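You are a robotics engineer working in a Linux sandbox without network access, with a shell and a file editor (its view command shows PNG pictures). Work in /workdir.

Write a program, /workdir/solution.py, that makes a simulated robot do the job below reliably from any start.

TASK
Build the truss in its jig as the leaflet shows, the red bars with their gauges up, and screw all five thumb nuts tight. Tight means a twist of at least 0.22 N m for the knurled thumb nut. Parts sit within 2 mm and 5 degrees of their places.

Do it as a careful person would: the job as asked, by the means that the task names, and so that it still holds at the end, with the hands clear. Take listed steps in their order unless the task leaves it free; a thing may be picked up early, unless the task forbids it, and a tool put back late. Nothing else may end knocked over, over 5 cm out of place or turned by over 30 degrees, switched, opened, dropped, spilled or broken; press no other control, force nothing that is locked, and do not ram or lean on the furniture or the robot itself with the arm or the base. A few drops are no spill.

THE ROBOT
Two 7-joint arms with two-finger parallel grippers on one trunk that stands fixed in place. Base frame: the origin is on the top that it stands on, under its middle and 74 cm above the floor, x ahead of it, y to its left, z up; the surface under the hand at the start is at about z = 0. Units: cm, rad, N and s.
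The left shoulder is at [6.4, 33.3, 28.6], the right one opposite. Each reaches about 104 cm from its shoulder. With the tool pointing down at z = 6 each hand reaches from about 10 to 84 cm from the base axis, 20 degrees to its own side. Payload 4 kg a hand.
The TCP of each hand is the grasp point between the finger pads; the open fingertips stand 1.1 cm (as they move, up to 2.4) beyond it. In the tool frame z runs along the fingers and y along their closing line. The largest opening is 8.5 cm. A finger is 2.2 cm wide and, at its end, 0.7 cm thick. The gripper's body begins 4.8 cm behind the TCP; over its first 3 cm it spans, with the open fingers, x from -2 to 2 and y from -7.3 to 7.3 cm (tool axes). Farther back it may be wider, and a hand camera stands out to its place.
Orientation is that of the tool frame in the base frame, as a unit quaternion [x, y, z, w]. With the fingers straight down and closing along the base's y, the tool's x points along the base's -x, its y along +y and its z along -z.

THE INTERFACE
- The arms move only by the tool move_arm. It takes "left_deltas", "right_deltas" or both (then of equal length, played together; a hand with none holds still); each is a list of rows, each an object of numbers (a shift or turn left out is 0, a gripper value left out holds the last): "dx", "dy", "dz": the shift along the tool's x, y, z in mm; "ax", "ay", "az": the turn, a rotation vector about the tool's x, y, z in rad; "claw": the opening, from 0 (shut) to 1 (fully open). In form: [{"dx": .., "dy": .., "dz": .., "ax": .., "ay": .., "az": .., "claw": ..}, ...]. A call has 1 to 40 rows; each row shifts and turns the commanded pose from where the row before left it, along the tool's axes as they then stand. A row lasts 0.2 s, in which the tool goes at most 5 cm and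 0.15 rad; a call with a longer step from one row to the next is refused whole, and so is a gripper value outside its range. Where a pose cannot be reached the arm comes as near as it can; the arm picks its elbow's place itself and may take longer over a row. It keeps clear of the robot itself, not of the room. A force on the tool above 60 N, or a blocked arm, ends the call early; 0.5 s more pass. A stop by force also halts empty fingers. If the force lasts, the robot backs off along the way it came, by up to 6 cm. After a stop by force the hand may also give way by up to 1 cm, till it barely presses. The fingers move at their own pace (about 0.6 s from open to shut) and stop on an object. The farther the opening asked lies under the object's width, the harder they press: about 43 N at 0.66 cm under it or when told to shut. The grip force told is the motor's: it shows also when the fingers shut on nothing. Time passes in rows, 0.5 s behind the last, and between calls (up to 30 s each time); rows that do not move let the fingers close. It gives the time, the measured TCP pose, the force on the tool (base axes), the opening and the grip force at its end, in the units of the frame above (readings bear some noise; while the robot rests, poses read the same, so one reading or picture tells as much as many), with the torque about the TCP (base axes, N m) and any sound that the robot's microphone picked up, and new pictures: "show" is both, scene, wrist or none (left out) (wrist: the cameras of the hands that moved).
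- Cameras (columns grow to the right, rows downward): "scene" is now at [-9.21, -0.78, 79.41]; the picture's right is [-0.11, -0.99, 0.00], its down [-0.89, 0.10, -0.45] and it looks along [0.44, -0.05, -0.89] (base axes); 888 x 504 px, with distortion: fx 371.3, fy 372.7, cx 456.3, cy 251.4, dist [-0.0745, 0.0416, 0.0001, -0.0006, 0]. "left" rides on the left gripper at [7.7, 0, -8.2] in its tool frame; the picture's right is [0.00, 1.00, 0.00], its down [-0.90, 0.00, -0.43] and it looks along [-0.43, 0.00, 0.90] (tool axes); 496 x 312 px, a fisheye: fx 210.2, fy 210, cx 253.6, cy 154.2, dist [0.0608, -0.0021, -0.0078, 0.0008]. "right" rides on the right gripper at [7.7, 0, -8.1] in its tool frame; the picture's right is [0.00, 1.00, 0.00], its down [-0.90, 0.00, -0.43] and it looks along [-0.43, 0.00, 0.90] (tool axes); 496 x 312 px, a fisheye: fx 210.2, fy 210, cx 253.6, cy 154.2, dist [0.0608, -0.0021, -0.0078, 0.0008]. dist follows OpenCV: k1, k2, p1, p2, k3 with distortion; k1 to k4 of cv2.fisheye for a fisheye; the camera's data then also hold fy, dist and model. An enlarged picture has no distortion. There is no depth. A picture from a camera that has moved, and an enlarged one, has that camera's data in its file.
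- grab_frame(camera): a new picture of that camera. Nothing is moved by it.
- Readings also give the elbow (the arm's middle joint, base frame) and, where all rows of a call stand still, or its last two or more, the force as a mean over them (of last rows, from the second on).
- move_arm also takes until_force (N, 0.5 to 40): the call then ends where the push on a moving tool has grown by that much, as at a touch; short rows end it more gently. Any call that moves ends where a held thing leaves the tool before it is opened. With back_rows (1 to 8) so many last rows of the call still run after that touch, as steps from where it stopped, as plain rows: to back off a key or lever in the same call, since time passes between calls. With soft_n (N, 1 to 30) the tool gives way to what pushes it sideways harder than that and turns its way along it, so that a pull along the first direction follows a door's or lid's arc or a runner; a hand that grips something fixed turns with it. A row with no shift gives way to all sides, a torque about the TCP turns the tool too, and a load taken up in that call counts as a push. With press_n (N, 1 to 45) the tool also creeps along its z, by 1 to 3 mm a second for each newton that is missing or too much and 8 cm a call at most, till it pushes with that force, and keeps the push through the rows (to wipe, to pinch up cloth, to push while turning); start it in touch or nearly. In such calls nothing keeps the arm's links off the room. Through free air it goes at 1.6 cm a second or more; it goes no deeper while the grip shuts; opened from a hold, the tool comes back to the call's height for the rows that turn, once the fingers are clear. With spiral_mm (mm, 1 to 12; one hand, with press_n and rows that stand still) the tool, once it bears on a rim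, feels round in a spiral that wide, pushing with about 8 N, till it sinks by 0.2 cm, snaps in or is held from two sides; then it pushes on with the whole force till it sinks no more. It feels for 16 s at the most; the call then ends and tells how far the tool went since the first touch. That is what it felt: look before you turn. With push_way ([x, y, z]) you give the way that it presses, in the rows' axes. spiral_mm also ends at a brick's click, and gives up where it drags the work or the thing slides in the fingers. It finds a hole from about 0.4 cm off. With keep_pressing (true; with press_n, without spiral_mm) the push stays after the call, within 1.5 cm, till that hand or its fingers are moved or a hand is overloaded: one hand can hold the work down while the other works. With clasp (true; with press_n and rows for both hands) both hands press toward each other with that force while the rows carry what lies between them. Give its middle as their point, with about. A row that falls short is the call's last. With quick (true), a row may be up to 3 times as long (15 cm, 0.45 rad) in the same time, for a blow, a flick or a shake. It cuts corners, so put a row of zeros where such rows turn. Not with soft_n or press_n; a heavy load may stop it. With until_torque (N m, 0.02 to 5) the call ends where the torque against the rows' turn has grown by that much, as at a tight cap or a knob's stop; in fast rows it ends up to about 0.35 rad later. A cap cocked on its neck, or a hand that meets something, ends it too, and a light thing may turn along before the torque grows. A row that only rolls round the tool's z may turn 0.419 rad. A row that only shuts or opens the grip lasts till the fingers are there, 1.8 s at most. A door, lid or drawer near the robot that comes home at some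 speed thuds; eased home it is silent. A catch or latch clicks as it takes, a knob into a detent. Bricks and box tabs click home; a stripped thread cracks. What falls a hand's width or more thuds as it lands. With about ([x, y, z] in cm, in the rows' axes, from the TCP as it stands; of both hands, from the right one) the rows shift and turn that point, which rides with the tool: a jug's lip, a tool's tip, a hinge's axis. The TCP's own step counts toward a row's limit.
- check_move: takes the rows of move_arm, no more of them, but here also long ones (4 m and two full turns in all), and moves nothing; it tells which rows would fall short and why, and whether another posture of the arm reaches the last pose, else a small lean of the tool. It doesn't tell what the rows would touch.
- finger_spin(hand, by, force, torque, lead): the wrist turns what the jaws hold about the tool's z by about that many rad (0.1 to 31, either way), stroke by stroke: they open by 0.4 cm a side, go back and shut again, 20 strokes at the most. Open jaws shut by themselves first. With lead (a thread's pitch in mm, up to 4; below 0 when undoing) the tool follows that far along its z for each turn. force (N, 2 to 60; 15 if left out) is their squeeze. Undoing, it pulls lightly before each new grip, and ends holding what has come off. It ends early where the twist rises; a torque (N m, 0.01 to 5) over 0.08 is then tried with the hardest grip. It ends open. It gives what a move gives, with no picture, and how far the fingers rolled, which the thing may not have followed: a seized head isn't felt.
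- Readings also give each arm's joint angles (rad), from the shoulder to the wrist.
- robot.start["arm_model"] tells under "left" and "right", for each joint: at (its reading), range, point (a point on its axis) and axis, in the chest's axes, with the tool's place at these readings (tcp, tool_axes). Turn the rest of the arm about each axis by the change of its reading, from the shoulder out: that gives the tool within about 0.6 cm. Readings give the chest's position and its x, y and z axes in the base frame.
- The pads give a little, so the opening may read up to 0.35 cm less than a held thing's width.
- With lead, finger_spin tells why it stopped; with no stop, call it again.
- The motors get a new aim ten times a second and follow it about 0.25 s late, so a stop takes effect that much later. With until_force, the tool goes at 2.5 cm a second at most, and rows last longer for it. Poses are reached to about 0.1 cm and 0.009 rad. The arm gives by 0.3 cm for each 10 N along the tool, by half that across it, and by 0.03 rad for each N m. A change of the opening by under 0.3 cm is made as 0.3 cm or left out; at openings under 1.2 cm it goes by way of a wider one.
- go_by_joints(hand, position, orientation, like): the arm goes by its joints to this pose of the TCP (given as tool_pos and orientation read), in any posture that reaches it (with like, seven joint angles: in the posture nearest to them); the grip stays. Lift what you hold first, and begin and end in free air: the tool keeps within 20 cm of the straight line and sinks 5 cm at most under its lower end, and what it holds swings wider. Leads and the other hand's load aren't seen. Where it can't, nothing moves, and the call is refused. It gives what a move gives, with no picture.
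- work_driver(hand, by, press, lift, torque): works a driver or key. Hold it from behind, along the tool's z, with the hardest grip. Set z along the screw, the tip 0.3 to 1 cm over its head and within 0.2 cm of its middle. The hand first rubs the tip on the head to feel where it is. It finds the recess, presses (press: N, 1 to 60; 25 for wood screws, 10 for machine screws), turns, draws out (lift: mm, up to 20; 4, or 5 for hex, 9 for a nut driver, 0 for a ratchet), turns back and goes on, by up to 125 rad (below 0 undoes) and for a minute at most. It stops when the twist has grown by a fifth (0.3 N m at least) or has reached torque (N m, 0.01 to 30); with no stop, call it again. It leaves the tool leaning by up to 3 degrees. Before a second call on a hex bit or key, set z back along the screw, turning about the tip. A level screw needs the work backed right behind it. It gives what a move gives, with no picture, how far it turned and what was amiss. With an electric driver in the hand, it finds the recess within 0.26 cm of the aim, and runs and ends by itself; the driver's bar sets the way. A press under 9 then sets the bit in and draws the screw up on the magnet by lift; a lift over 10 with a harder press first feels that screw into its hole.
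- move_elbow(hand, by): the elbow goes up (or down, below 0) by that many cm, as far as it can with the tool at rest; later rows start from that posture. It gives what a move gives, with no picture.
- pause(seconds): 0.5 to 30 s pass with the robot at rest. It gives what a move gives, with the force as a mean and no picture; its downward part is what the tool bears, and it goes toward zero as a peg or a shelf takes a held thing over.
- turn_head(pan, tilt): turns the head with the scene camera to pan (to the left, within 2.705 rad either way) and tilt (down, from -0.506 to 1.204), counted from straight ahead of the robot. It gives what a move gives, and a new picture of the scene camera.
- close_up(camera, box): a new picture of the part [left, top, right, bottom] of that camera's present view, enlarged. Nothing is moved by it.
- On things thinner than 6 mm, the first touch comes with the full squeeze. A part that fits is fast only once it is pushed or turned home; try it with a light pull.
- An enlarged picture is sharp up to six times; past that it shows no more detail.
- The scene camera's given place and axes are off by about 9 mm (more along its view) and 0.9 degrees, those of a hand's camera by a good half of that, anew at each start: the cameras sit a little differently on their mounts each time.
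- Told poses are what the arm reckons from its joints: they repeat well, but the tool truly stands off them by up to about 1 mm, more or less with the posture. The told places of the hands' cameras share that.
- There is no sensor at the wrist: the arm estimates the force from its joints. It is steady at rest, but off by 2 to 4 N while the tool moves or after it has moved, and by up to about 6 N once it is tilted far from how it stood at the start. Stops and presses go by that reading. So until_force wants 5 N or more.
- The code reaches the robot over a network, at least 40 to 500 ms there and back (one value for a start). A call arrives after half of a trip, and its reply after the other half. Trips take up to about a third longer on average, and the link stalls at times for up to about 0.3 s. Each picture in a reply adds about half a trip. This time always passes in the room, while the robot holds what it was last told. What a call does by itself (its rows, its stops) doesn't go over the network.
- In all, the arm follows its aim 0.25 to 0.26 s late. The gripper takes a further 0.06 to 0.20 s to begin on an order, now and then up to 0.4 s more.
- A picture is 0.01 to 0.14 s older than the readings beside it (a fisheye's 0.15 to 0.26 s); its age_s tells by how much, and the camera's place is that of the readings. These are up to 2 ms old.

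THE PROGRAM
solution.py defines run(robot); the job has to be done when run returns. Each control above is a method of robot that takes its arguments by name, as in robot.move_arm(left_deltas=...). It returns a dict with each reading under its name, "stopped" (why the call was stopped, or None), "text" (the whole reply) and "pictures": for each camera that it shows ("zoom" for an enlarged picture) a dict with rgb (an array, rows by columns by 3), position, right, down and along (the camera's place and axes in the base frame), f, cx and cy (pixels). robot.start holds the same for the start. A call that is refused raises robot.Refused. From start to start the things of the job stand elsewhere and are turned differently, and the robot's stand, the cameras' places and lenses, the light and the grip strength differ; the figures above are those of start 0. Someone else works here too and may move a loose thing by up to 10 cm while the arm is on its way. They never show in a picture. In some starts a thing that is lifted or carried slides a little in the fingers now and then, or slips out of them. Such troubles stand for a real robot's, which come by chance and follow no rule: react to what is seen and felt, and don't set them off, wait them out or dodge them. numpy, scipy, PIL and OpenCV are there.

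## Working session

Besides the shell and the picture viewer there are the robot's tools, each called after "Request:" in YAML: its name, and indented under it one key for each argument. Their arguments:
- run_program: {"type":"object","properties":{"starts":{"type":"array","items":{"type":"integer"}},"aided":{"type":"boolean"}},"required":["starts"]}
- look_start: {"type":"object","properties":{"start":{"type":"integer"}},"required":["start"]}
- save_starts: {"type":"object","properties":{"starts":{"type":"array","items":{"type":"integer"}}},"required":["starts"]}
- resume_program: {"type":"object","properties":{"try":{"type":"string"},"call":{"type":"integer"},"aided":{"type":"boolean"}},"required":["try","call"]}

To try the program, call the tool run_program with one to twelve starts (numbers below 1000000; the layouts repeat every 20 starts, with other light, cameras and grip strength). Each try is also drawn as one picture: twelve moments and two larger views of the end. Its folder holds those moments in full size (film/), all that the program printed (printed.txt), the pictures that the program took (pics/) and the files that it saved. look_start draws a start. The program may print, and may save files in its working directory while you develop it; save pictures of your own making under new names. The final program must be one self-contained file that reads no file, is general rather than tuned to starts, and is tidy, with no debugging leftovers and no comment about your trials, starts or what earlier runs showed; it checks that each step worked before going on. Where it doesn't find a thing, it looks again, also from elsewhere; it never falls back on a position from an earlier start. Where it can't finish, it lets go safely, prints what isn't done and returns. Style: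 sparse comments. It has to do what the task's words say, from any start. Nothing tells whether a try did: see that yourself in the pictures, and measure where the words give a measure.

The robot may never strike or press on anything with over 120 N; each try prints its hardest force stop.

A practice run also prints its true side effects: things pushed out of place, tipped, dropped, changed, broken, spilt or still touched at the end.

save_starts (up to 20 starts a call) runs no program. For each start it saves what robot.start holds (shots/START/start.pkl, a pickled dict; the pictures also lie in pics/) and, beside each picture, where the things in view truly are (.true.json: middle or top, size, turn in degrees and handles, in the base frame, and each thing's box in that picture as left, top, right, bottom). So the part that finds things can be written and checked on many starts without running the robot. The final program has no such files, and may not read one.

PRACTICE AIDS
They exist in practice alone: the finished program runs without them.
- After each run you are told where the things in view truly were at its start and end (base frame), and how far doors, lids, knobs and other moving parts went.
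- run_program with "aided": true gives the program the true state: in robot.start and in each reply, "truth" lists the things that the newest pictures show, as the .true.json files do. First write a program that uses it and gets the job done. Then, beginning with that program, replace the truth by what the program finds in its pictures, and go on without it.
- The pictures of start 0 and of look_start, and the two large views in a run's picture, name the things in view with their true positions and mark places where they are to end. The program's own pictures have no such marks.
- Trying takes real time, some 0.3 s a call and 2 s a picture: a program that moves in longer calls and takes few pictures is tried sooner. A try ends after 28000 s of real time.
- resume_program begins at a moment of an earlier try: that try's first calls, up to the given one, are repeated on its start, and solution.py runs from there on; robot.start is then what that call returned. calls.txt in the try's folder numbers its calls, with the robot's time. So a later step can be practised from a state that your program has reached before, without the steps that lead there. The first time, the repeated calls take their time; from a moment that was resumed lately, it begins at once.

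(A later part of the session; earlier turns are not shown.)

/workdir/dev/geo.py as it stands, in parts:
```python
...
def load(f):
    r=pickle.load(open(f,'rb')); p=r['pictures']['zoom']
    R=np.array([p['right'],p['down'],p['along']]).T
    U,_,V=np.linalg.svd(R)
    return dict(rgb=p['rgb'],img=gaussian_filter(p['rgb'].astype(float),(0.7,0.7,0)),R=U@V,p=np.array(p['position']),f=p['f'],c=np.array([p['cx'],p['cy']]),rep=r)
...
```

```bash
cd /workdir && ls && ls dev src runs && cat src/a_geom.py
```

```text
dev
mont.py
pics
runs
shots
solution.py
src
start0
truthsum.py
v
dev:
base.py
collect.py
geo.py
leaf.py
lib.py
m1.py
m2.py
m3.py
t1.py

runs:
002_start19
003_start19
004_start19
005_start19
006_start0
006_start1
006_start10
006_start13
006_start17
006_start3
006_start4
006_start5

src:
a_geom.py
b_vision.py
c_arm.py
"""Builds the truss in its jig: plates, blue, white and red bars, hanger, thumb nuts.

Lengths are in cm. Poses are 4x4 matrices. A part's frame has its origin in the
middle of its underside; the jig's lies on the table under the hanger's nest.
"""
from dataclasses import dataclass

import cv2
import numpy as np
from scipy.optimize import least_squares
from scipy.spatial.transform import Rotation

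PI = np.pi


# ---------------------------------------------------------------- poses

def shift(x=0.0, y=0.0, z=0.0):
    pose = np.eye(4)
    pose[:3, 3] = x, y, z
    return pose


def turn(x=0.0, y=0.0, z=0.0):
    pose = np.eye(4)
    pose[:3, :3] = cv2.Rodrigues(np.array([x, y, z], float))[0]
    return pose


def inv(pose):
    return np.linalg.inv(pose)


def apply(pose, points):
    return np.asarray(points, float) @ pose[:3, :3].T + pose[:3, 3]


def rotvec(pose):
    return Rotation.from_matrix(pose[:3, :3]).as_rotvec()


def norm(vectors):
    return np.linalg.norm(vectors, axis=-1)


def wrap(angle):
    return (angle + PI) % (2 * PI) - PI


def tilt(pose):
    return np.arccos(np.clip(pose[2, 2], -1, 1))


def heading(pose):
    return np.arctan2(pose[1, 0] - pose[0, 1], pose[0, 0] + pose[1, 1])


def levelled(pose):
    return shift(*pose[:3, 3]) @ turn(z=heading(pose))


def apart(a, b):
    return norm(a[:2, 3] - b[:2, 3])


DOWN = turn(x=PI)


# ---------------------------------------------------------------- shapes

def ring(radius, count, x=0.0, y=0.0):
    angles = np.arange(count) * 2 * PI / count
    return np.c_[x + radius * np.cos(angles), y + radius * np.sin(angles)]


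def rectangle(x0, x1, y0, y1):
    return np.array([[x0, y0], [x1, y0], [x1, y1], [x0, y1]], float)


def prism(outline, z0, z1):
    return np.array([[x, y, z] for z in (z0, z1) for x, y in outline])


def line_edge(a, b, z, count, room):
    """Edge samples: point, direction (the face lies to its left), room to the next edge."""
    a, b = np.array(a, float), np.array(b, float)
    along = (b - a) / norm(b - a)
    return np.array([[*(a + (b - a) * (i + 1) / (count + 1)), z, *along, 0, room] for i in range(count)])


def polygon_edge(outline, z, count, room):
    return np.vstack([line_edge(a, b, z, count, room) for a, b in zip(outline, np.roll(outline, -1, 0))])


def arc_edge(x, y, z, radius, count, room, start=0.0, sweep=2 * PI):
    angles = start + (np.arange(count) + 0.5) * sweep / count
    way = np.sign(sweep)
    return np.array([[x + radius * c, y + radius * s, z, -way * s, way * c, 0, room]
                     for c, s in zip(np.cos(angles), np.sin(angles))])


def hole_edge(x, y, z, radius, count, room):
    return arc_edge(x, y, z, radius, count, room, sweep=-2 * PI)


def moved_edges(pose, edges):
    return np.c_[apply(pose, edges[:, :3]), edges[:, 3:6] @ pose[:3, :3].T, edges[:, 6]]


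@dataclass(eq=False)
class Kind:
    name: str
    colour: str
    count: int
    outline: np.ndarray
    face: float             # height of the face that the outline bounds
    height: float
    edges: np.ndarray
    solids: list            # convex pieces
    symmetry: int
    width: float = 0.0      # between the fingers
    floor: float = 0.0      # how low the fingertips go on it


NODE_PITCH, PIN_CIRCLE, BOARD_TOP, PLATE_TOP, BAR_TOP, STUD_TOP = 13.0, 1.5, 1.4, 2.6, 3.2, 4.1
NODES = NODE_PITCH * np.array([[-1, 0], [0, 0], [1, 0], [-0.5, 0.75 ** 0.5], [0.5, 0.75 ** 0.5]])
KNOB = 1.32


def make_jig():
    board = rectangle(-17, 17, -6.6, 15.4)
    rail = np.vstack([line_edge((1.11, 2.675), (-1.11, 2.675), 1.9, 4, 0.45),
                      line_edge((-1.11, 2.255), (1.11, 2.255), 1.75, 2, 0.16),
                      line_edge((1.11, 2.41), (1.11, 2.675), 1.9, 1, 0.3),
                      line_edge((-1.11, 2.675), (-1.11, 2.41), 1.9, 1, 0.3)])
    edges = [moved_edges(shift(*node) @ turn(z=k * PI / 3), rail) for node in NODES for k in range(6)]
    edges += [polygon_edge(rectangle(-1, 1, -5.64, -4.84), PLATE_TOP, 3, 0.6),
              polygon_edge(board, BOARD_TOP, 16, 4.0)]
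    return Kind("jig", "black", 1, board, BOARD_TOP, PLATE_TOP, np.vstack(edges), [prism(board, 0, BOARD_TOP)], 2)


def make_plate():
    outline = ring(2.525, 6)
    edges = [polygon_edge(outline, 1.2, 10, 2.0), arc_edge(0, 0, 2.7, 0.2, 10, 0.15)]
    edges += [arc_edge(x, y, 1.76, 0.13, 4, 0.12) for x, y in ring(PIN_CIRCLE, 6)]
    solids = [prism(outline, 0, 1.2), prism(ring(0.3, 6), 1.2, 2.7)]
    return Kind("gusset plate", "white", 5, outline, 1.2, 2.7, np.vstack(edges), solids, 6, 4.4, 0.45)


def make_bar(name, colour, count):
    outline = rectangle(-5.55, 5.55, -0.44, 0.44)
    edges = [line_edge((-4.7, -0.44), (4.7, -0.44), 0.6, 14, 1.5),
             arc_edge(5, 0, 0.6, 0.57, 12, 1.5, -2.0, 4.0), hole_edge(5, 0, 0.6, 0.31, 12, 0.26)]
    edges = np.vstack(edges + [moved_edges(turn(z=PI), e) for e in edges])
    solids = [prism(rectangle(-5.57, 5.57, -0.55, 0.55), 0, 0.6)]
    return Kind(name, colour, count, outline, 0.6, 0.6, edges, solids, 2, 0.9, -0.25)


def make_hanger():
    outline = rectangle(-2.44, 2.44, -1.32, 1.32)
    edges = [polygon_edge(outline, 0.6, 10, 2.0), hole_edge(-1.05, 0, 0.6, 0.63, 16, 0.7)]
    edges += [hole_edge(1.97, y, 0.6, 0.31, 10, 0.3) for y in (-0.75, 0.75)]
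    return Kind("load hanger", "green", 1, outline, 0.6, 0.6, np.vstack(edges), [prism(outline, 0, 0.6)], 1, 2.66, 0.08)


def make_nut():
    outline = ring(2.0, 24)
    edges = [arc_edge(0, 0, 0.33, 2.0, 40, 2.0), arc_edge(0, 0, 1.6, 1.3, 24, 0.2), hole_edge(0, 0, 1.6, 0.31, 16, 0.8)]
    solids = [prism(outline, 0, 0.33), prism(ring(KNOB, 16), 0.33, 1.6)]
    return Kind("thumb nut", "yellow", 5, outline, 0.33, 1.6, np.vstack(edges), solids, 16, 2.7, 0.55)


JIG, PLATE, HANGER, NUT = make_jig(), make_plate(), make_hanger(), make_nut()
CHORD, PLAIN, GAUGED = make_bar("blue bar", "blue", 3), make_bar("white bar", "white", 2), make_bar("red bar", "red", 2)
BARS = (CHORD, PLAIN, GAUGED)
KINDS = (PLATE, *BARS, HANGER, NUT)


# ---------------------------------------------------------------- the hand

OPENING = 8.5


def fingertip(gap):
    """How far the fingertips stand beyond the TCP."""
    return np.sqrt(5.7 ** 2 - (gap / 2 - 0.55) ** 2) - 3.3


def hand_solids(gap):
    y, tip = gap / 2, fingertip(gap)
    finger = [prism(rectangle(-1.15, 1.15, y, y + 0.8), tip - 3.9, tip),
              np.vstack([prism(rectangle(-0.8, 0.8, y + 0.5, y + 1.4), tip - 3, tip - 1.6),
                         prism(rectangle(-1.5, 1.5, y + 0.45, y + 2.5), tip - 5.5, tip - 3.9)]),
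              np.vstack([prism(rectangle(-2, 2, y + 0.45, y + 2.5), tip - 5.5, tip - 3.9),
                         prism(rectangle(-2, 2, 0.7, 7.3), -10, -9)])]
    return finger + [solid * [1, -1, 1] for solid in finger] + [prism(rectangle(-3, 3, -4, 4), -7, -4.8)]
```

```bash
cd /workdir && cat src/b_vision.py
```

```text
# ---------------------------------------------------------------- seeing

def camera_pose(picture):
    pose = shift(*picture["position"])
    axes = np.array([picture["right"], picture["down"], picture["along"]]).T
    pose[:3, :3] = Rotation.from_matrix(axes).as_matrix()
    return pose


def sample(image, pixels):
    pixels = np.asarray(pixels, np.float32)
    grid = pixels.reshape(len(pixels), -1, 2)
    values = cv2.remap(image, grid, None, cv2.INTER_LINEAR, borderMode=cv2.BORDER_REPLICATE)
    return values.reshape(pixels.shape[:-1] + image.shape[2:])


def likeness(rgb, colour):
    r, g, b = np.moveaxis(np.log(rgb + 20.0), -1, 0)
    if colour == "white":
        return np.minimum(np.minimum(r, g), b)
    if colour == "black":
        return -g
    if colour == "blue":
        return np.minimum(b - r, 2 * (b - g))
    if colour == "red":
        return r - g - np.maximum(g - b, 0)
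    if colour == "green":
        return g - np.maximum(r, b)
    return np.minimum(r, g) - b - np.maximum(r - g - 0.35, 0)


class View:
    """An undistorted picture with the pose of its camera."""

    def __init__(self, picture, correction):
        self.rgb = cv2.GaussianBlur(picture["rgb"].astype(np.float32), (0, 0), 0.7)
        self.f = picture["f"]
        self.centre = np.array([picture["cx"], picture["cy"]]) - 0.5
        self.told = camera_pose(picture)
        self.pose = self.told @ correction
        self.tool = None
        self.clear = np.zeros(self.rgb.shape[:2], np.uint8)
        self.clear[3:-3, 3:-3] = 1
        self.tints = {}

    def tint(self, colour):
        if colour not in self.tints:
            self.tints[colour] = likeness(self.rgb, colour)
        return self.tints[colour]

    def local(self, points):
        return (points - self.pose[:3, 3]) @ self.pose[:3, :3]

    def project(self, points):
        local = self.local(points)
        return local[..., :2] / np.maximum(local[..., 2:], 0.3) * self.f + self.centre

    def on_plane(self, pixels, z):
        rays = np.c_[(np.atleast_2d(pixels) - self.centre) / self.f, np.ones(len(np.atleast_2d(pixels)))]
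        rays = rays @ self.pose[:3, :3].T
        return self.pose[:3, 3] + rays * (z - self.pose[2, 3]) / np.minimum(rays[:, 2:], -0.3)

    def without(self, solids):
        """The mask of what is seen past these convex solids."""
        clear = self.clear.copy()
        for solid in solids:
            hull = cv2.convexHull(np.clip(self.project(solid), -9999, 9999).round().astype(np.int32))
            cv2.fillConvexPoly(clear, hull, 0)
            cv2.polylines(clear, [hull], True, 0, 3)
        return clear


def solids_at(kind, pose):
    return [apply(pose, solid) for solid in kind.solids]


def facing_edges(view, kind, pose):
    edges = kind.edges
    if kind is NUT:
        eye = apply(inv(pose), view.pose[:3, 3])
        ray = eye - edges[:, :3]
        at_top = edges[:, :2] + ray[:, :2] * (kind.height - edges[:, 2:3]) / ray[:, 2:]
        behind_knob = (edges[:, 2] < 1) & (norm(at_top) < KNOB + 0.08)
        far_rim = (edges[:, 6] < 0.3) & (edges[:, :2] @ eye[:2] < KNOB ** 2 + 0.1 * eye[2])
        edges = edges[~behind_knob & ~far_rim]
    return moved_edges(pose, edges)


def trace_edges(view, edges, colour, reach):
    """Looks across each model edge for the nearest strong step: of the part's colour, or with none of any."""
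    pixels = view.project(edges[:, :3])
    along = view.project(edges[:, :3] + 0.01 * edges[:, 3:6]) - pixels
    along /= norm(along)[:, None] + 1e-12
    inward = along[:, ::-1] * [1, -1]
    steps = np.arange(-np.ceil(reach) - 1.5, np.ceil(reach) + 2, 0.5)
    grid = (pixels[:, None, None] + steps[:, None, None] * inward[:, None, None]
            + np.array([-1.2, 0, 1.2])[:, None] * along[:, None, None])
    if colour:
        profile = sample(view.tint(colour), grid).mean(2)
        slope = (profile[:, 2:] - profile[:, :-2]) / 0.025
    else:
        profile = sample(view.rgb, grid).mean(2)
        slope = norm(profile[:, 2:] - profile[:, :-2]) / 5
    before, here, after, steps = slope[:, :-2], slope[:, 1:-1], slope[:, 2:], steps[2:-2]
    peak = (here >= before) & (here > after) & (here > 1) & (here > 0.25 * here.max(1, keepdims=True))
    merit = peak * np.sqrt(np.abs(here)) * np.exp(-(steps / reach) ** 2)
    best = np.arange(len(edges)), merit.argmax(1)
    bend = np.minimum(before[best] - 2 * here[best] + after[best], -1e-6)
    found = merit[best] > 0
    offset = np.where(found, steps[best[1]] + 0.25 * (before[best] - after[best]) / bend, 0)
    return pixels + inward * offset[:, None], inward, found


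@dataclass
class Fit:
    pose: np.ndarray
    support: float = 0.0    # share of the visible model edges that the picture bears out
    seen: float = 0.0       # share of the model edges that are visible
    matches: tuple = None   # model points, their pixels, edge normals


FREE = (1.5, 1.5, 1.5, 0.3, 0.3, 0.3)
LEVEL = (1.5, 1.5, 1.0, 0.003, 0.003, 0.3)


def fit_pose(view, kind, guess, slack=FREE, search=0.5, clear=None, frame=None, start=None):
    """Fits a model's edges to the picture. slack is the doubt about the guess, in the axes of frame."""
    clear = view.clear if clear is None else clear
    frame = guess @ shift(z=kind.face) if frame is None else frame
    stiffness = np.diag(1 / np.square(slack))
    pose = guess if start is None else start
    scale = view.f / max(view.local(frame[:3, 3])[2], 5.0)
    reach = max(search * scale, 3.0)
    stages = []
    while reach > 2.9:
        stages.append((kind.colour, reach))
        reach *= 0.65
    for colour, reach in stages + [(None, 2.5), (None, 2.0)]:
        edges = facing_edges(view, kind, pose)
        size = edges[:, 6] * view.f / np.maximum(view.local(edges[:, :3])[:, 2], 1.0)
        edges = edges[(size > max(1.5 * reach, 3.5)) | (edges[:, 6] > 1)]
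        visible = sample(clear, view.project(edges[:, :3])) > 0
        if visible.sum() < 10:
            if colour:
                continue
            return Fit(pose)
        targets, normals, found = trace_edges(view, edges[visible], colour, reach)
        model = apply(inv(pose), edges[visible, :3])
        for spread in (reach / 2, reach / 3, reach / 4):
            points = apply(pose, model)
            local = view.local(points)
            error = ((view.project(points) - targets) * normals).sum(1)
            slope = np.c_[normals, -(normals * local[:, :2]).sum(1) / local[:, 2]] * view.f / local[:, 2:]
            slope = slope @ view.pose[:3, :3].T @ frame[:3, :3]
            moved = inv(frame) @ pose @ inv(guess) @ frame
            jacobian = np.c_[slope, np.cross(apply(inv(frame), points) - moved[:3, 3], slope)]
            weight = found / (1 + (error / spread) ** 2) ** 2 / (reach / 2.5) ** 2
            step = -np.linalg.solve(jacobian.T * weight @ jacobian + stiffness,
                                    jacobian.T @ (weight * error) + stiffness @ np.r_[moved[:3, 3], rotvec(moved)])
            moved[:3, :3] = turn(*step[3:])[:3, :3] @ moved[:3, :3]
            moved[:3, 3] += step[:3]
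            pose = frame @ moved @ inv(frame) @ guess
    good = found & (np.abs(error) < max(0.9, 0.03 * scale))
    return Fit(pose, good.mean(), visible.mean(), (model[good], targets[good], normals[good]))


def likely_places(view, kind, base, most):
    """Level poses on the plane z = base at which a patch of the kind's colour and outline shows."""
    cell, rim = (0.5, 2.0) if kind is JIG else (0.2, 0.6)
    z = base + kind.face
    rows, columns = view.clear.shape
    corners = view.on_plane([[0, 0], [columns, 0], [0, rows], [columns, rows]], z)[:, :2]
    low, high = np.maximum(corners.min(0), (-10, -80)), np.minimum(corners.max(0), (70, 80))
    xs, ys = np.meshgrid(np.arange(low[0], high[0], cell), np.arange(low[1], high[1], cell))
    pixels = view.project(np.dstack([xs, ys, np.full(xs.shape, z)]))
    valid = sample(view.clear, pixels).astype(np.float32)
    tint = sample(view.tint(kind.colour), pixels)
    tint = (tint - np.median(tint)) * valid
    half = int((norm(kind.outline).max() + rim) / cell) + 1
    disc = cv2.getStructuringElement(cv2.MORPH_ELLIPSE, (2 * round(rim / cell) + 1,) * 2)

    def mean(mask):
        mask = mask.astype(np.float32) / mask.sum()
        share = cv2.filter2D(valid, -1, mask, borderType=cv2.BORDER_CONSTANT)
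        total = cv2.filter2D(tint, -1, mask, borderType=cv2.BORDER_CONSTANT)
        return np.where(share > 0.55, total / np.maximum(share, 0.55), np.nan)

    best, best_angle = np.zeros(xs.shape, np.float32), np.zeros(xs.shape)
    spacing = {PLATE: 0.175, HANGER: 0.2, NUT: 1.0}.get(kind, 0.0873)
    for angle in np.arange(0, 2 * PI / max(kind.symmetry, 2), spacing):
        inside = np.zeros((2 * half + 1,) * 2, np.uint8)
        outline = kind.outline @ turn(z=angle)[:2, :2].T / cell + half
        cv2.fillConvexPoly(inside, (outline * 16).round().astype(np.int32), 1, shift=4)
        contrast = mean(inside) - mean(cv2.dilate(inside, disc) - inside)
        better = contrast > best
        best[better], best_angle[better] = contrast[better], angle
    places = []
    while len(places) < most and best.max() > 0.12:
        at = np.unravel_index(best.argmax(), best.shape)
        places.append(shift(xs[at], ys[at], base) @ turn(z=best_angle[at]))
        outline = kind.outline @ places[-1][:2, :2].T / cell + at[::-1]
        cv2.fillConvexPoly(best, outline.round().astype(np.int32), 0)
        cv2.polylines(best, [outline.round().astype(np.int32)], True, 0, 7)
    return places


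def find_jig(view):
    middle = shift(*JIG.outline.mean(0))
    fits = []
    for place in likely_places(view, JIG, 0.0, 3):
        for half_turn in (0, PI):
            guess = place @ middle @ turn(z=half_turn) @ inv(middle)
            fits.append(fit_pose(view, JIG, guess, (2, 2, 2, 0.03, 0.03, 0.1), 2.0, frame=guess @ middle))
    best = max(fits, key=lambda fit: fit.support, default=None)
    return best if best and best.support > 0.5 and best.seen > 0.4 else None
```

```bash
cd /workdir && cat src/c_arm.py && cat dev/collect.py
```

```text
# ---------------------------------------------------------------- moving

class Trouble(Exception):
    """A step did not go as meant."""


WRIST = 30.95               # from the wrist's centre to the TCP
NEAR_BOX = (138, 40, 370, 272)
WIDE_BOX = (74, 4, 434, 244)


class Arm:
    def __init__(self, robot, name):
        self.robot, self.name = robot, name
        self.side = 1 if name == "left" else -1
        joints = np.array(robot.start["arm_model"][name]["point"]) + robot.start["chest position"]
        self.shoulder = np.r_[joints[0, :2], joints[1, 2]]
        self.correction = np.eye(4)
        self.calibrated = False
        self.note(robot.start)
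        self.aim = self.tool
        self.mount = None

    def note(self, reply):
        self.reply = reply
        self.tool = shift(*self.reading("tool_pos"))
        self.tool[:3, :3] = Rotation.from_quat(self.reading("orientation")).as_matrix()
        self.gap = self.reading("finger_gap")

    def reading(self, what):
        return self.reply[f"{self.name}_{what}"]

    def look(self, box=NEAR_BOX):
        picture = self.robot.close_up(camera=self.name, box=list(box))["pictures"]["zoom"]
        view = View(picture, self.correction)
        if self.mount is None:
            self.note(self.robot.pause(seconds=0.5))
            self.mount = inv(self.tool) @ view.told
        view.tool = view.told @ inv(self.mount)
        view.clear = view.without(apply(view.tool, solid) for solid in hand_solids(self.gap))
        return view

    def polar(self, pose):
        """Wrist radius and bearing round the shoulder, TCP height, roll from the bearing, and lean."""
        wrist = pose[:3, 3] - WRIST * pose[:3, 2] - self.shoulder
        bearing = np.arctan2(wrist[1], wrist[0])
        upright = turn(z=-bearing) @ pose @ DOWN
        roll = heading(upright)
        return np.r_[norm(wrist[:2]), bearing, pose[2, 3], roll, rotvec(upright @ turn(z=-roll))[:2]]

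    def from_polar(self, radius, bearing, z, roll, lean_x=0.0, lean_y=0.0):
        pose = turn(z=bearing) @ turn(lean_x, lean_y) @ turn(z=roll) @ DOWN
        pose[:2, 3] = self.shoulder[:2] + radius * np.array([np.cos(bearing), np.sin(bearing)]) + WRIST * pose[:2, 2]
        pose[2, 3] = z
        return pose

    def stretch(self, pose):
        return norm(pose[:3, 3] - WRIST * pose[:3, 2] - self.shoulder)

    def reaches(self, pose):
        return 25.0 < self.stretch(pose) < 71.0

    def route(self, start, goal, height):
        """Up to the height, round the shoulder and down to the goal."""
        a, b = self.polar(start), self.polar(goal)
        a[2], b[2] = max(a[2], height), max(b[2], height)
        if start is self.aim and abs(a[3]) > 2.3 and a[3] * self.side * self.reading("joint angles")[6] > 0:
            a[3] -= 2 * PI * np.sign(a[3])
        legs = int(max(abs(b[1] - a[1]) / 0.2, abs(b[3] - a[3]) / 0.8, norm(b[4:] - a[4:]) / 0.2)) + 1
        return [self.from_polar(*(a + (b - a) * i / legs)) for i in range(legs + 1)] + [goal]

    def rows(self, path, step, swing):
        rows, here = [], self.aim
        for goal in path:
            travel, spin = goal[:3, 3] - here[:3, 3], rotvec(inv(here) @ goal)
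            count = int(np.ceil(max(norm(travel) / step, norm(spin) / swing) - 1e-4))
            for i in range(count):
                axes = (here @ turn(*spin * i / count))[:3, :3]
                values = np.r_[10 * travel @ axes, spin] / count
                rows.append(dict(zip(("dx", "dy", "dz", "ax", "ay", "az"), values.tolist())))
            here = goal
        return rows

    def can_follow(self, path):
        rows = self.rows(path, 100.0, 1.5)
        try:
            return not rows or "short" not in self.robot.check_move(**{f"{self.name}_deltas": rows})["text"]
        except self.robot.Refused:
            return False

    def send(self, rows, **options):
        for first in range(0, len(rows), 40):
            self.note(self.robot.move_arm(**{f"{self.name}_deltas": rows[first:first + 40]}, **options))
            if self.reply["stopped"]:
                break
        return self.reply["stopped"]

    def follow(self, path, step=4.0, swing=0.145, gap=None, rest=0, **options):
        """Moves through the poses; returns why it stopped early, or None."""
        rows = self.rows(path, step, swing) + [{} for _ in range(rest)] or [{}]
        if gap is not None:
            rows[0]["claw"] = gap / OPENING
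        stopped = self.send(rows, **options)
        self.aim = path[-1].copy()
        if apart(self.aim, self.tool) > 0.6 or norm(rotvec(inv(self.aim) @ self.tool)) > 0.04:
            self.aim = self.tool
            return stopped or "out of reach"
        if stopped or abs(self.aim[2, 3] - self.tool[2, 3]) > 0.6:
            self.aim[2, 3] = self.tool[2, 3]
            return stopped or "out of reach"
        if rest and not options:
            drift = inv(self.aim) @ self.tool
            self.aim = self.aim @ shift(*0.4 * drift[:3, 3]) @ turn(*0.3 * rotvec(drift))
        return None

    def go(self, path, **options):
        stopped = self.follow(path, **options)
        if stopped:
            raise Trouble(f"the {self.name} arm stopped: {stopped}")

    def travel(self, goal, height=11.0, gap=None):
        self.go(self.route(self.aim, goal, height), gap=gap, rest=2)

    def grip(self, gap):
        self.send([{"claw": float(np.clip(gap / OPENING, 0, 1))}])

    def home(self):
        return self.from_polar(33.0, 0.8 * self.side, 30.0, 0.0)

    def unwind(self):
        """Takes the plain elbow-up posture, high above the table."""
        radius, bearing, _, roll = self.polar(self.aim)[:4]
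        self.follow([shift(z=max(0.0, 14 - self.aim[2, 3])) @ self.aim,
                     self.from_polar(min(radius, 36.0), bearing, 36.0, roll)])
        for outward in (0.4, 0.0, 0.8, -0.4):
            goal = self.from_polar(36.0, outward * self.side, 36.0, 0.0)
            try:
                self.note(self.robot.go_by_joints(
                    hand=self.name, position=goal[:3, 3].tolist(),
                    orientation=Rotation.from_matrix(goal[:3, :3]).as_quat().tolist(),
                    like=[-outward, 0.12, 0.0, 1.56, 0.0, 1.46, 0.0]))
            except self.robot.Refused:
                continue
            self.aim = self.tool if self.reply["stopped"] else goal
            return


def overlook(arm, x, y, height, rolls=(0, 0.8, -0.8, 1.6, -1.6, 2.4, -2.4)):
    bearing = np.arctan2(y - arm.shoulder[1], x - arm.shoulder[0])
    for roll in rolls:
        goal = shift(x, y, height) @ turn(z=bearing + roll) @ shift(x=0.15 * (height + 8) - 7.7) @ DOWN
        if arm.reaches(goal) and arm.polar(goal)[0] > 20 and arm.can_follow(arm.route(arm.aim, goal, 11)):
            arm.travel(goal, gap=OPENING)
            print('at', arm.name, x, y, roll, (inv(goal) @ arm.tool)[:3, 3].round(2), arm.reading('joint angles'), arm.reply['clock'])
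            return arm.look(WIDE_BOX)
    print('no view', arm.name, x, y, rolls)

def run(robot):
    import pickle, time
    V = []
    arms = [Arm(robot, 'left'), Arm(robot, 'right')]
    for a in arms:
        j = a.reading('joint angles'); a.unwind(); print(j, a.reading('joint angles'), a.reply['clock'])
    robot.turn_head(pan=0.0, tilt=1.1)
    sv = View(robot.close_up(camera='scene', box=[244, 130, 644, 370])['pictures']['zoom'], np.eye(4))
    t = time.time(); f = find_jig(sv); print('scene jig', f and (f.pose[:3, 3], heading(f.pose), f.support, f.seen), time.time() - t)
    V.append(('scene', 'jig', sv))
    c = apply(f.pose, [0, 4.4, 0]) if f else [30, 8, 0]
    for a in arms:
        for roll in (-1.6, 0, 1.6):
            v = overlook(a, c[0], c[1], 20, [roll * a.side])
            if v:
                f = find_jig(v); print(' jig', f and (f.pose[:3, 3].round(2), round(heading(f.pose), 3), f.support.round(2), f.seen.round(2)))
                V.append((a.name, 'jig', v))
        for x, y in ([(38, 40), (22, 44)] if a.side > 0 else [(38, -26), (20, -16), (22, -38)]):
            v = overlook(a, x, y, 18)
            if v: V.append((a.name, 'parts', v))
        a.travel(a.home())
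    for _, _, v in V:
        v.tints = {}; v.rgb = v.rgb.astype(np.float16)
    pickle.dump([(a, b, v.__dict__) for a, b, v in V], open('views.pkl', 'wb'))
```

View /workdir/start0/pics/000_scene.png

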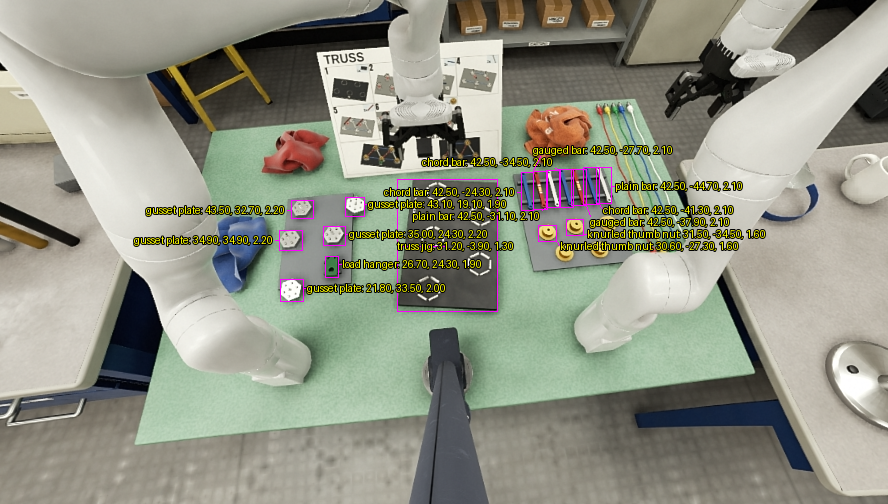

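```bash
cd /workdir && ls shots/0 shots/0/pics runs/006_start0 runs/006_start0/pics && python3 -c "
import json
d=json.load(open('shots/0/pics/000_scene.true.json'))
print(json.dumps(d)[:1800])
"; cat runs/006_start0/calls.txt | cut -c1-160 | head -50; cat truthsum.py mont.py
```

```text
runs/006_start0:
calls.txt
film
film.png
pics
printed.txt
solution.py
views.pkl

runs/006_start0/pics:
000_left.json
000_left.png
000_right.json
000_right.png
000_scene.json
000_scene.png
007_scene.json
007_scene.png
008_zoom.json
008_zoom.png
012_zoom.json
012_zoom.png
017_zoom.json
017_zoom.png
020_zoom.json
020_zoom.png
024_zoom.json
024_zoom.png
028_zoom.json
028_zoom.png
033_zoom.json
033_zoom.png
038_zoom.json
038_zoom.png
041_zoom.json
041_zoom.png
045_zoom.json
045_zoom.png
048_zoom.json
048_zoom.png

shots/0:
pics
start.pkl

shots/0/pics:
000_left.json
000_left.png
000_left.true.json
000_right.json
000_right.png
000_right.true.json
000_scene.json
000_scene.png
000_scene.true.json
{"time_s": 0.0, "things": [{"name": "truss jig", "centre": [31.2, -3.9, 1.3], "size": [34.0, 22.0, 2.6], "yaw": 171.0, "tilt": 0, "foot_top_z": [0.0, 2.6], "box": [397, 179, 497, 311]}, {"name": "gusset plate", "centre": [43.5, 32.7, 2.2], "size": [5.1, 4.4, 2.7], "yaw": -90.0, "tilt": 0, "foot_top_z": [0.8, 3.5], "box": [291, 200, 313, 218]}, {"name": "gusset plate", "centre": [43.1, 19.1, 1.9], "size": [5.1, 4.4, 2.7], "yaw": 175.0, "tilt": 16, "foot_top_z": [0.0, 3.9], "box": [345, 197, 364, 216]}, {"name": "gusset plate", "centre": [34.9, 34.9, 2.2], "size": [5.1, 4.4, 2.7], "yaw": -147.0, "tilt": 0, "foot_top_z": [0.8, 3.5], "box": [279, 230, 302, 250]}, {"name": "gusset plate", "centre": [35.0, 24.3, 2.2], "size": [5.1, 4.4, 2.7], "yaw": -90.0, "tilt": 0, "foot_top_z": [0.8, 3.5], "box": [323, 226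, 345, 245]}, {"name": "gusset plate", "centre": [21.8, 33.5, 2.0], "size": [5.1, 4.4, 2.7], "yaw": -74.0, "tilt": 16, "foot_top_z": [-0.1, 4.1], "box": [280, 279, 303, 301]}, {"name": "chord bar", "centre": [42.5, -24.3, 2.1], "size": [11.1, 1.1, 0.6], "yaw": 0.0, "tilt": 0, "foot_top_z": [1.8, 2.4], "box": [521, 172, 533, 210]}, {"name": "chord bar", "centre": [42.5, -34.5, 2.1], "size": [11.1, 1.1, 0.6], "yaw": 0.0, "tilt": 0, "foot_top_z": [1.8, 2.4], "box": [559, 169, 573, 207]}, {"name": "chord bar", "centre": [42.5, -41.3, 2.1], "size": [11.1, 1.1, 0.6], "yaw": 0.0, "tilt": 0, "foot_top_z": [1.8, 2.4], "box": [583, 167, 599, 204]}, {"name": "plain bar", "centre": [42.5, -31.1, 2.1], "size": [11.1, 1.1, 0.6], "yaw": 0.0, "tilt": 0, "foot_top_z": [1.8, 2.4], "box": [546, 170, 560, 207]}, {"name": "plain bar", "centre": [42.5, -44.7, 2.1], "size": [11.1, 1.1, 0.6], "yaw": 0.0, "tilt": 0, "foot_top_z": [1.8, 2.4], "box": [596, 167, 611, 203]}, {"name": "gauged bar", "c
1 1.4 s move_arm
2 8.9 s go_by_joints
3 10.2 s move_arm
4 18.2 s go_by_joints
5 19.4 s turn_head
6 19.5 s close_up
7 20.3 s check_move
8 25.5 s move_arm
9 25.6 s close_up
10 26.8 s pause
11 27.2 s check_move
12 30.6 s move_arm
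13 30.7 s close_up
14 31.2 s check_move
15 34.7 s move_arm
16 34.8 s close_up
17 35.5 s check_move
18 39.5 s move_arm
19 39.6 s close_up
20 39.8 s check_move
21 44.8 s move_arm
22 44.9 s close_up
23 49.1 s move_arm
24 49.2 s check_move
25 55.0 s move_arm
26 55.1 s close_up
27 56.3 s pause
28 57.0 s check_move
29 60.4 s move_arm
30 60.5 s close_up
31 61.1 s check_move
32 64.5 s move_arm
33 64.7 s close_up
34 65.3 s check_move
35 68.1 s move_arm
36 68.2 s close_up
37 68.3 s check_move
38 72.9 s move_arm
39 73.0 s close_up
40 78.9 s move_arm
import json,pickle
for s in range(20):
    T={}
    for c in ('scene','left','right'):
        for t in json.load(open(f'shots/{s}/pics/000_{c}.true.json'))['things']:
            T[(t['name'],tuple(t['centre']))]=t
    d=pickle.load(open(f'shots/{s}/start.pkl','rb'))
    print('==',s,'L',d['left_tool_pos'],'R',d['right_tool_pos'],'head',d['head pan, tilt'],d['pictures']['scene']['position'],d['pictures']['scene']['f'],d['pictures']['left']['f'],d['pictures']['left']['rgb'].shape)
    by={}
    for (n,c),t in T.items(): by.setdefault(n,[]).append(t)
    for n,l in by.items():
        if 'bar' in n: l=l[:1]
        if n in('plain bar','gauged bar'): continue
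        print('  ',n[:7],' '.join(f"({t['centre'][0]},{t['centre'][1]},{t['centre'][2]} y{t['yaw']:.0f}"+(f" T{t['tilt']})" if t['tilt'] else ')') for t in l))
import sys
from PIL import Image
out, cols, scale = sys.argv[1], int(sys.argv[2]), float(sys.argv[3])
ims=[Image.open(f).convert('RGB') for f in sys.argv[4:]]
ims=[i.resize((int(i.width*scale),int(i.height*scale)),Image.LANCZOS) for i in ims]
w=max(i.width for i in ims);h=max(i.height for i in ims)
rows=(len(ims)+cols-1)//cols
W=Image.new('RGB',(w*cols,h*rows))
for k,i in enumerate(ims): W.paste(i,((k%cols)*w,(k//cols)*h))
W.save(out)
```

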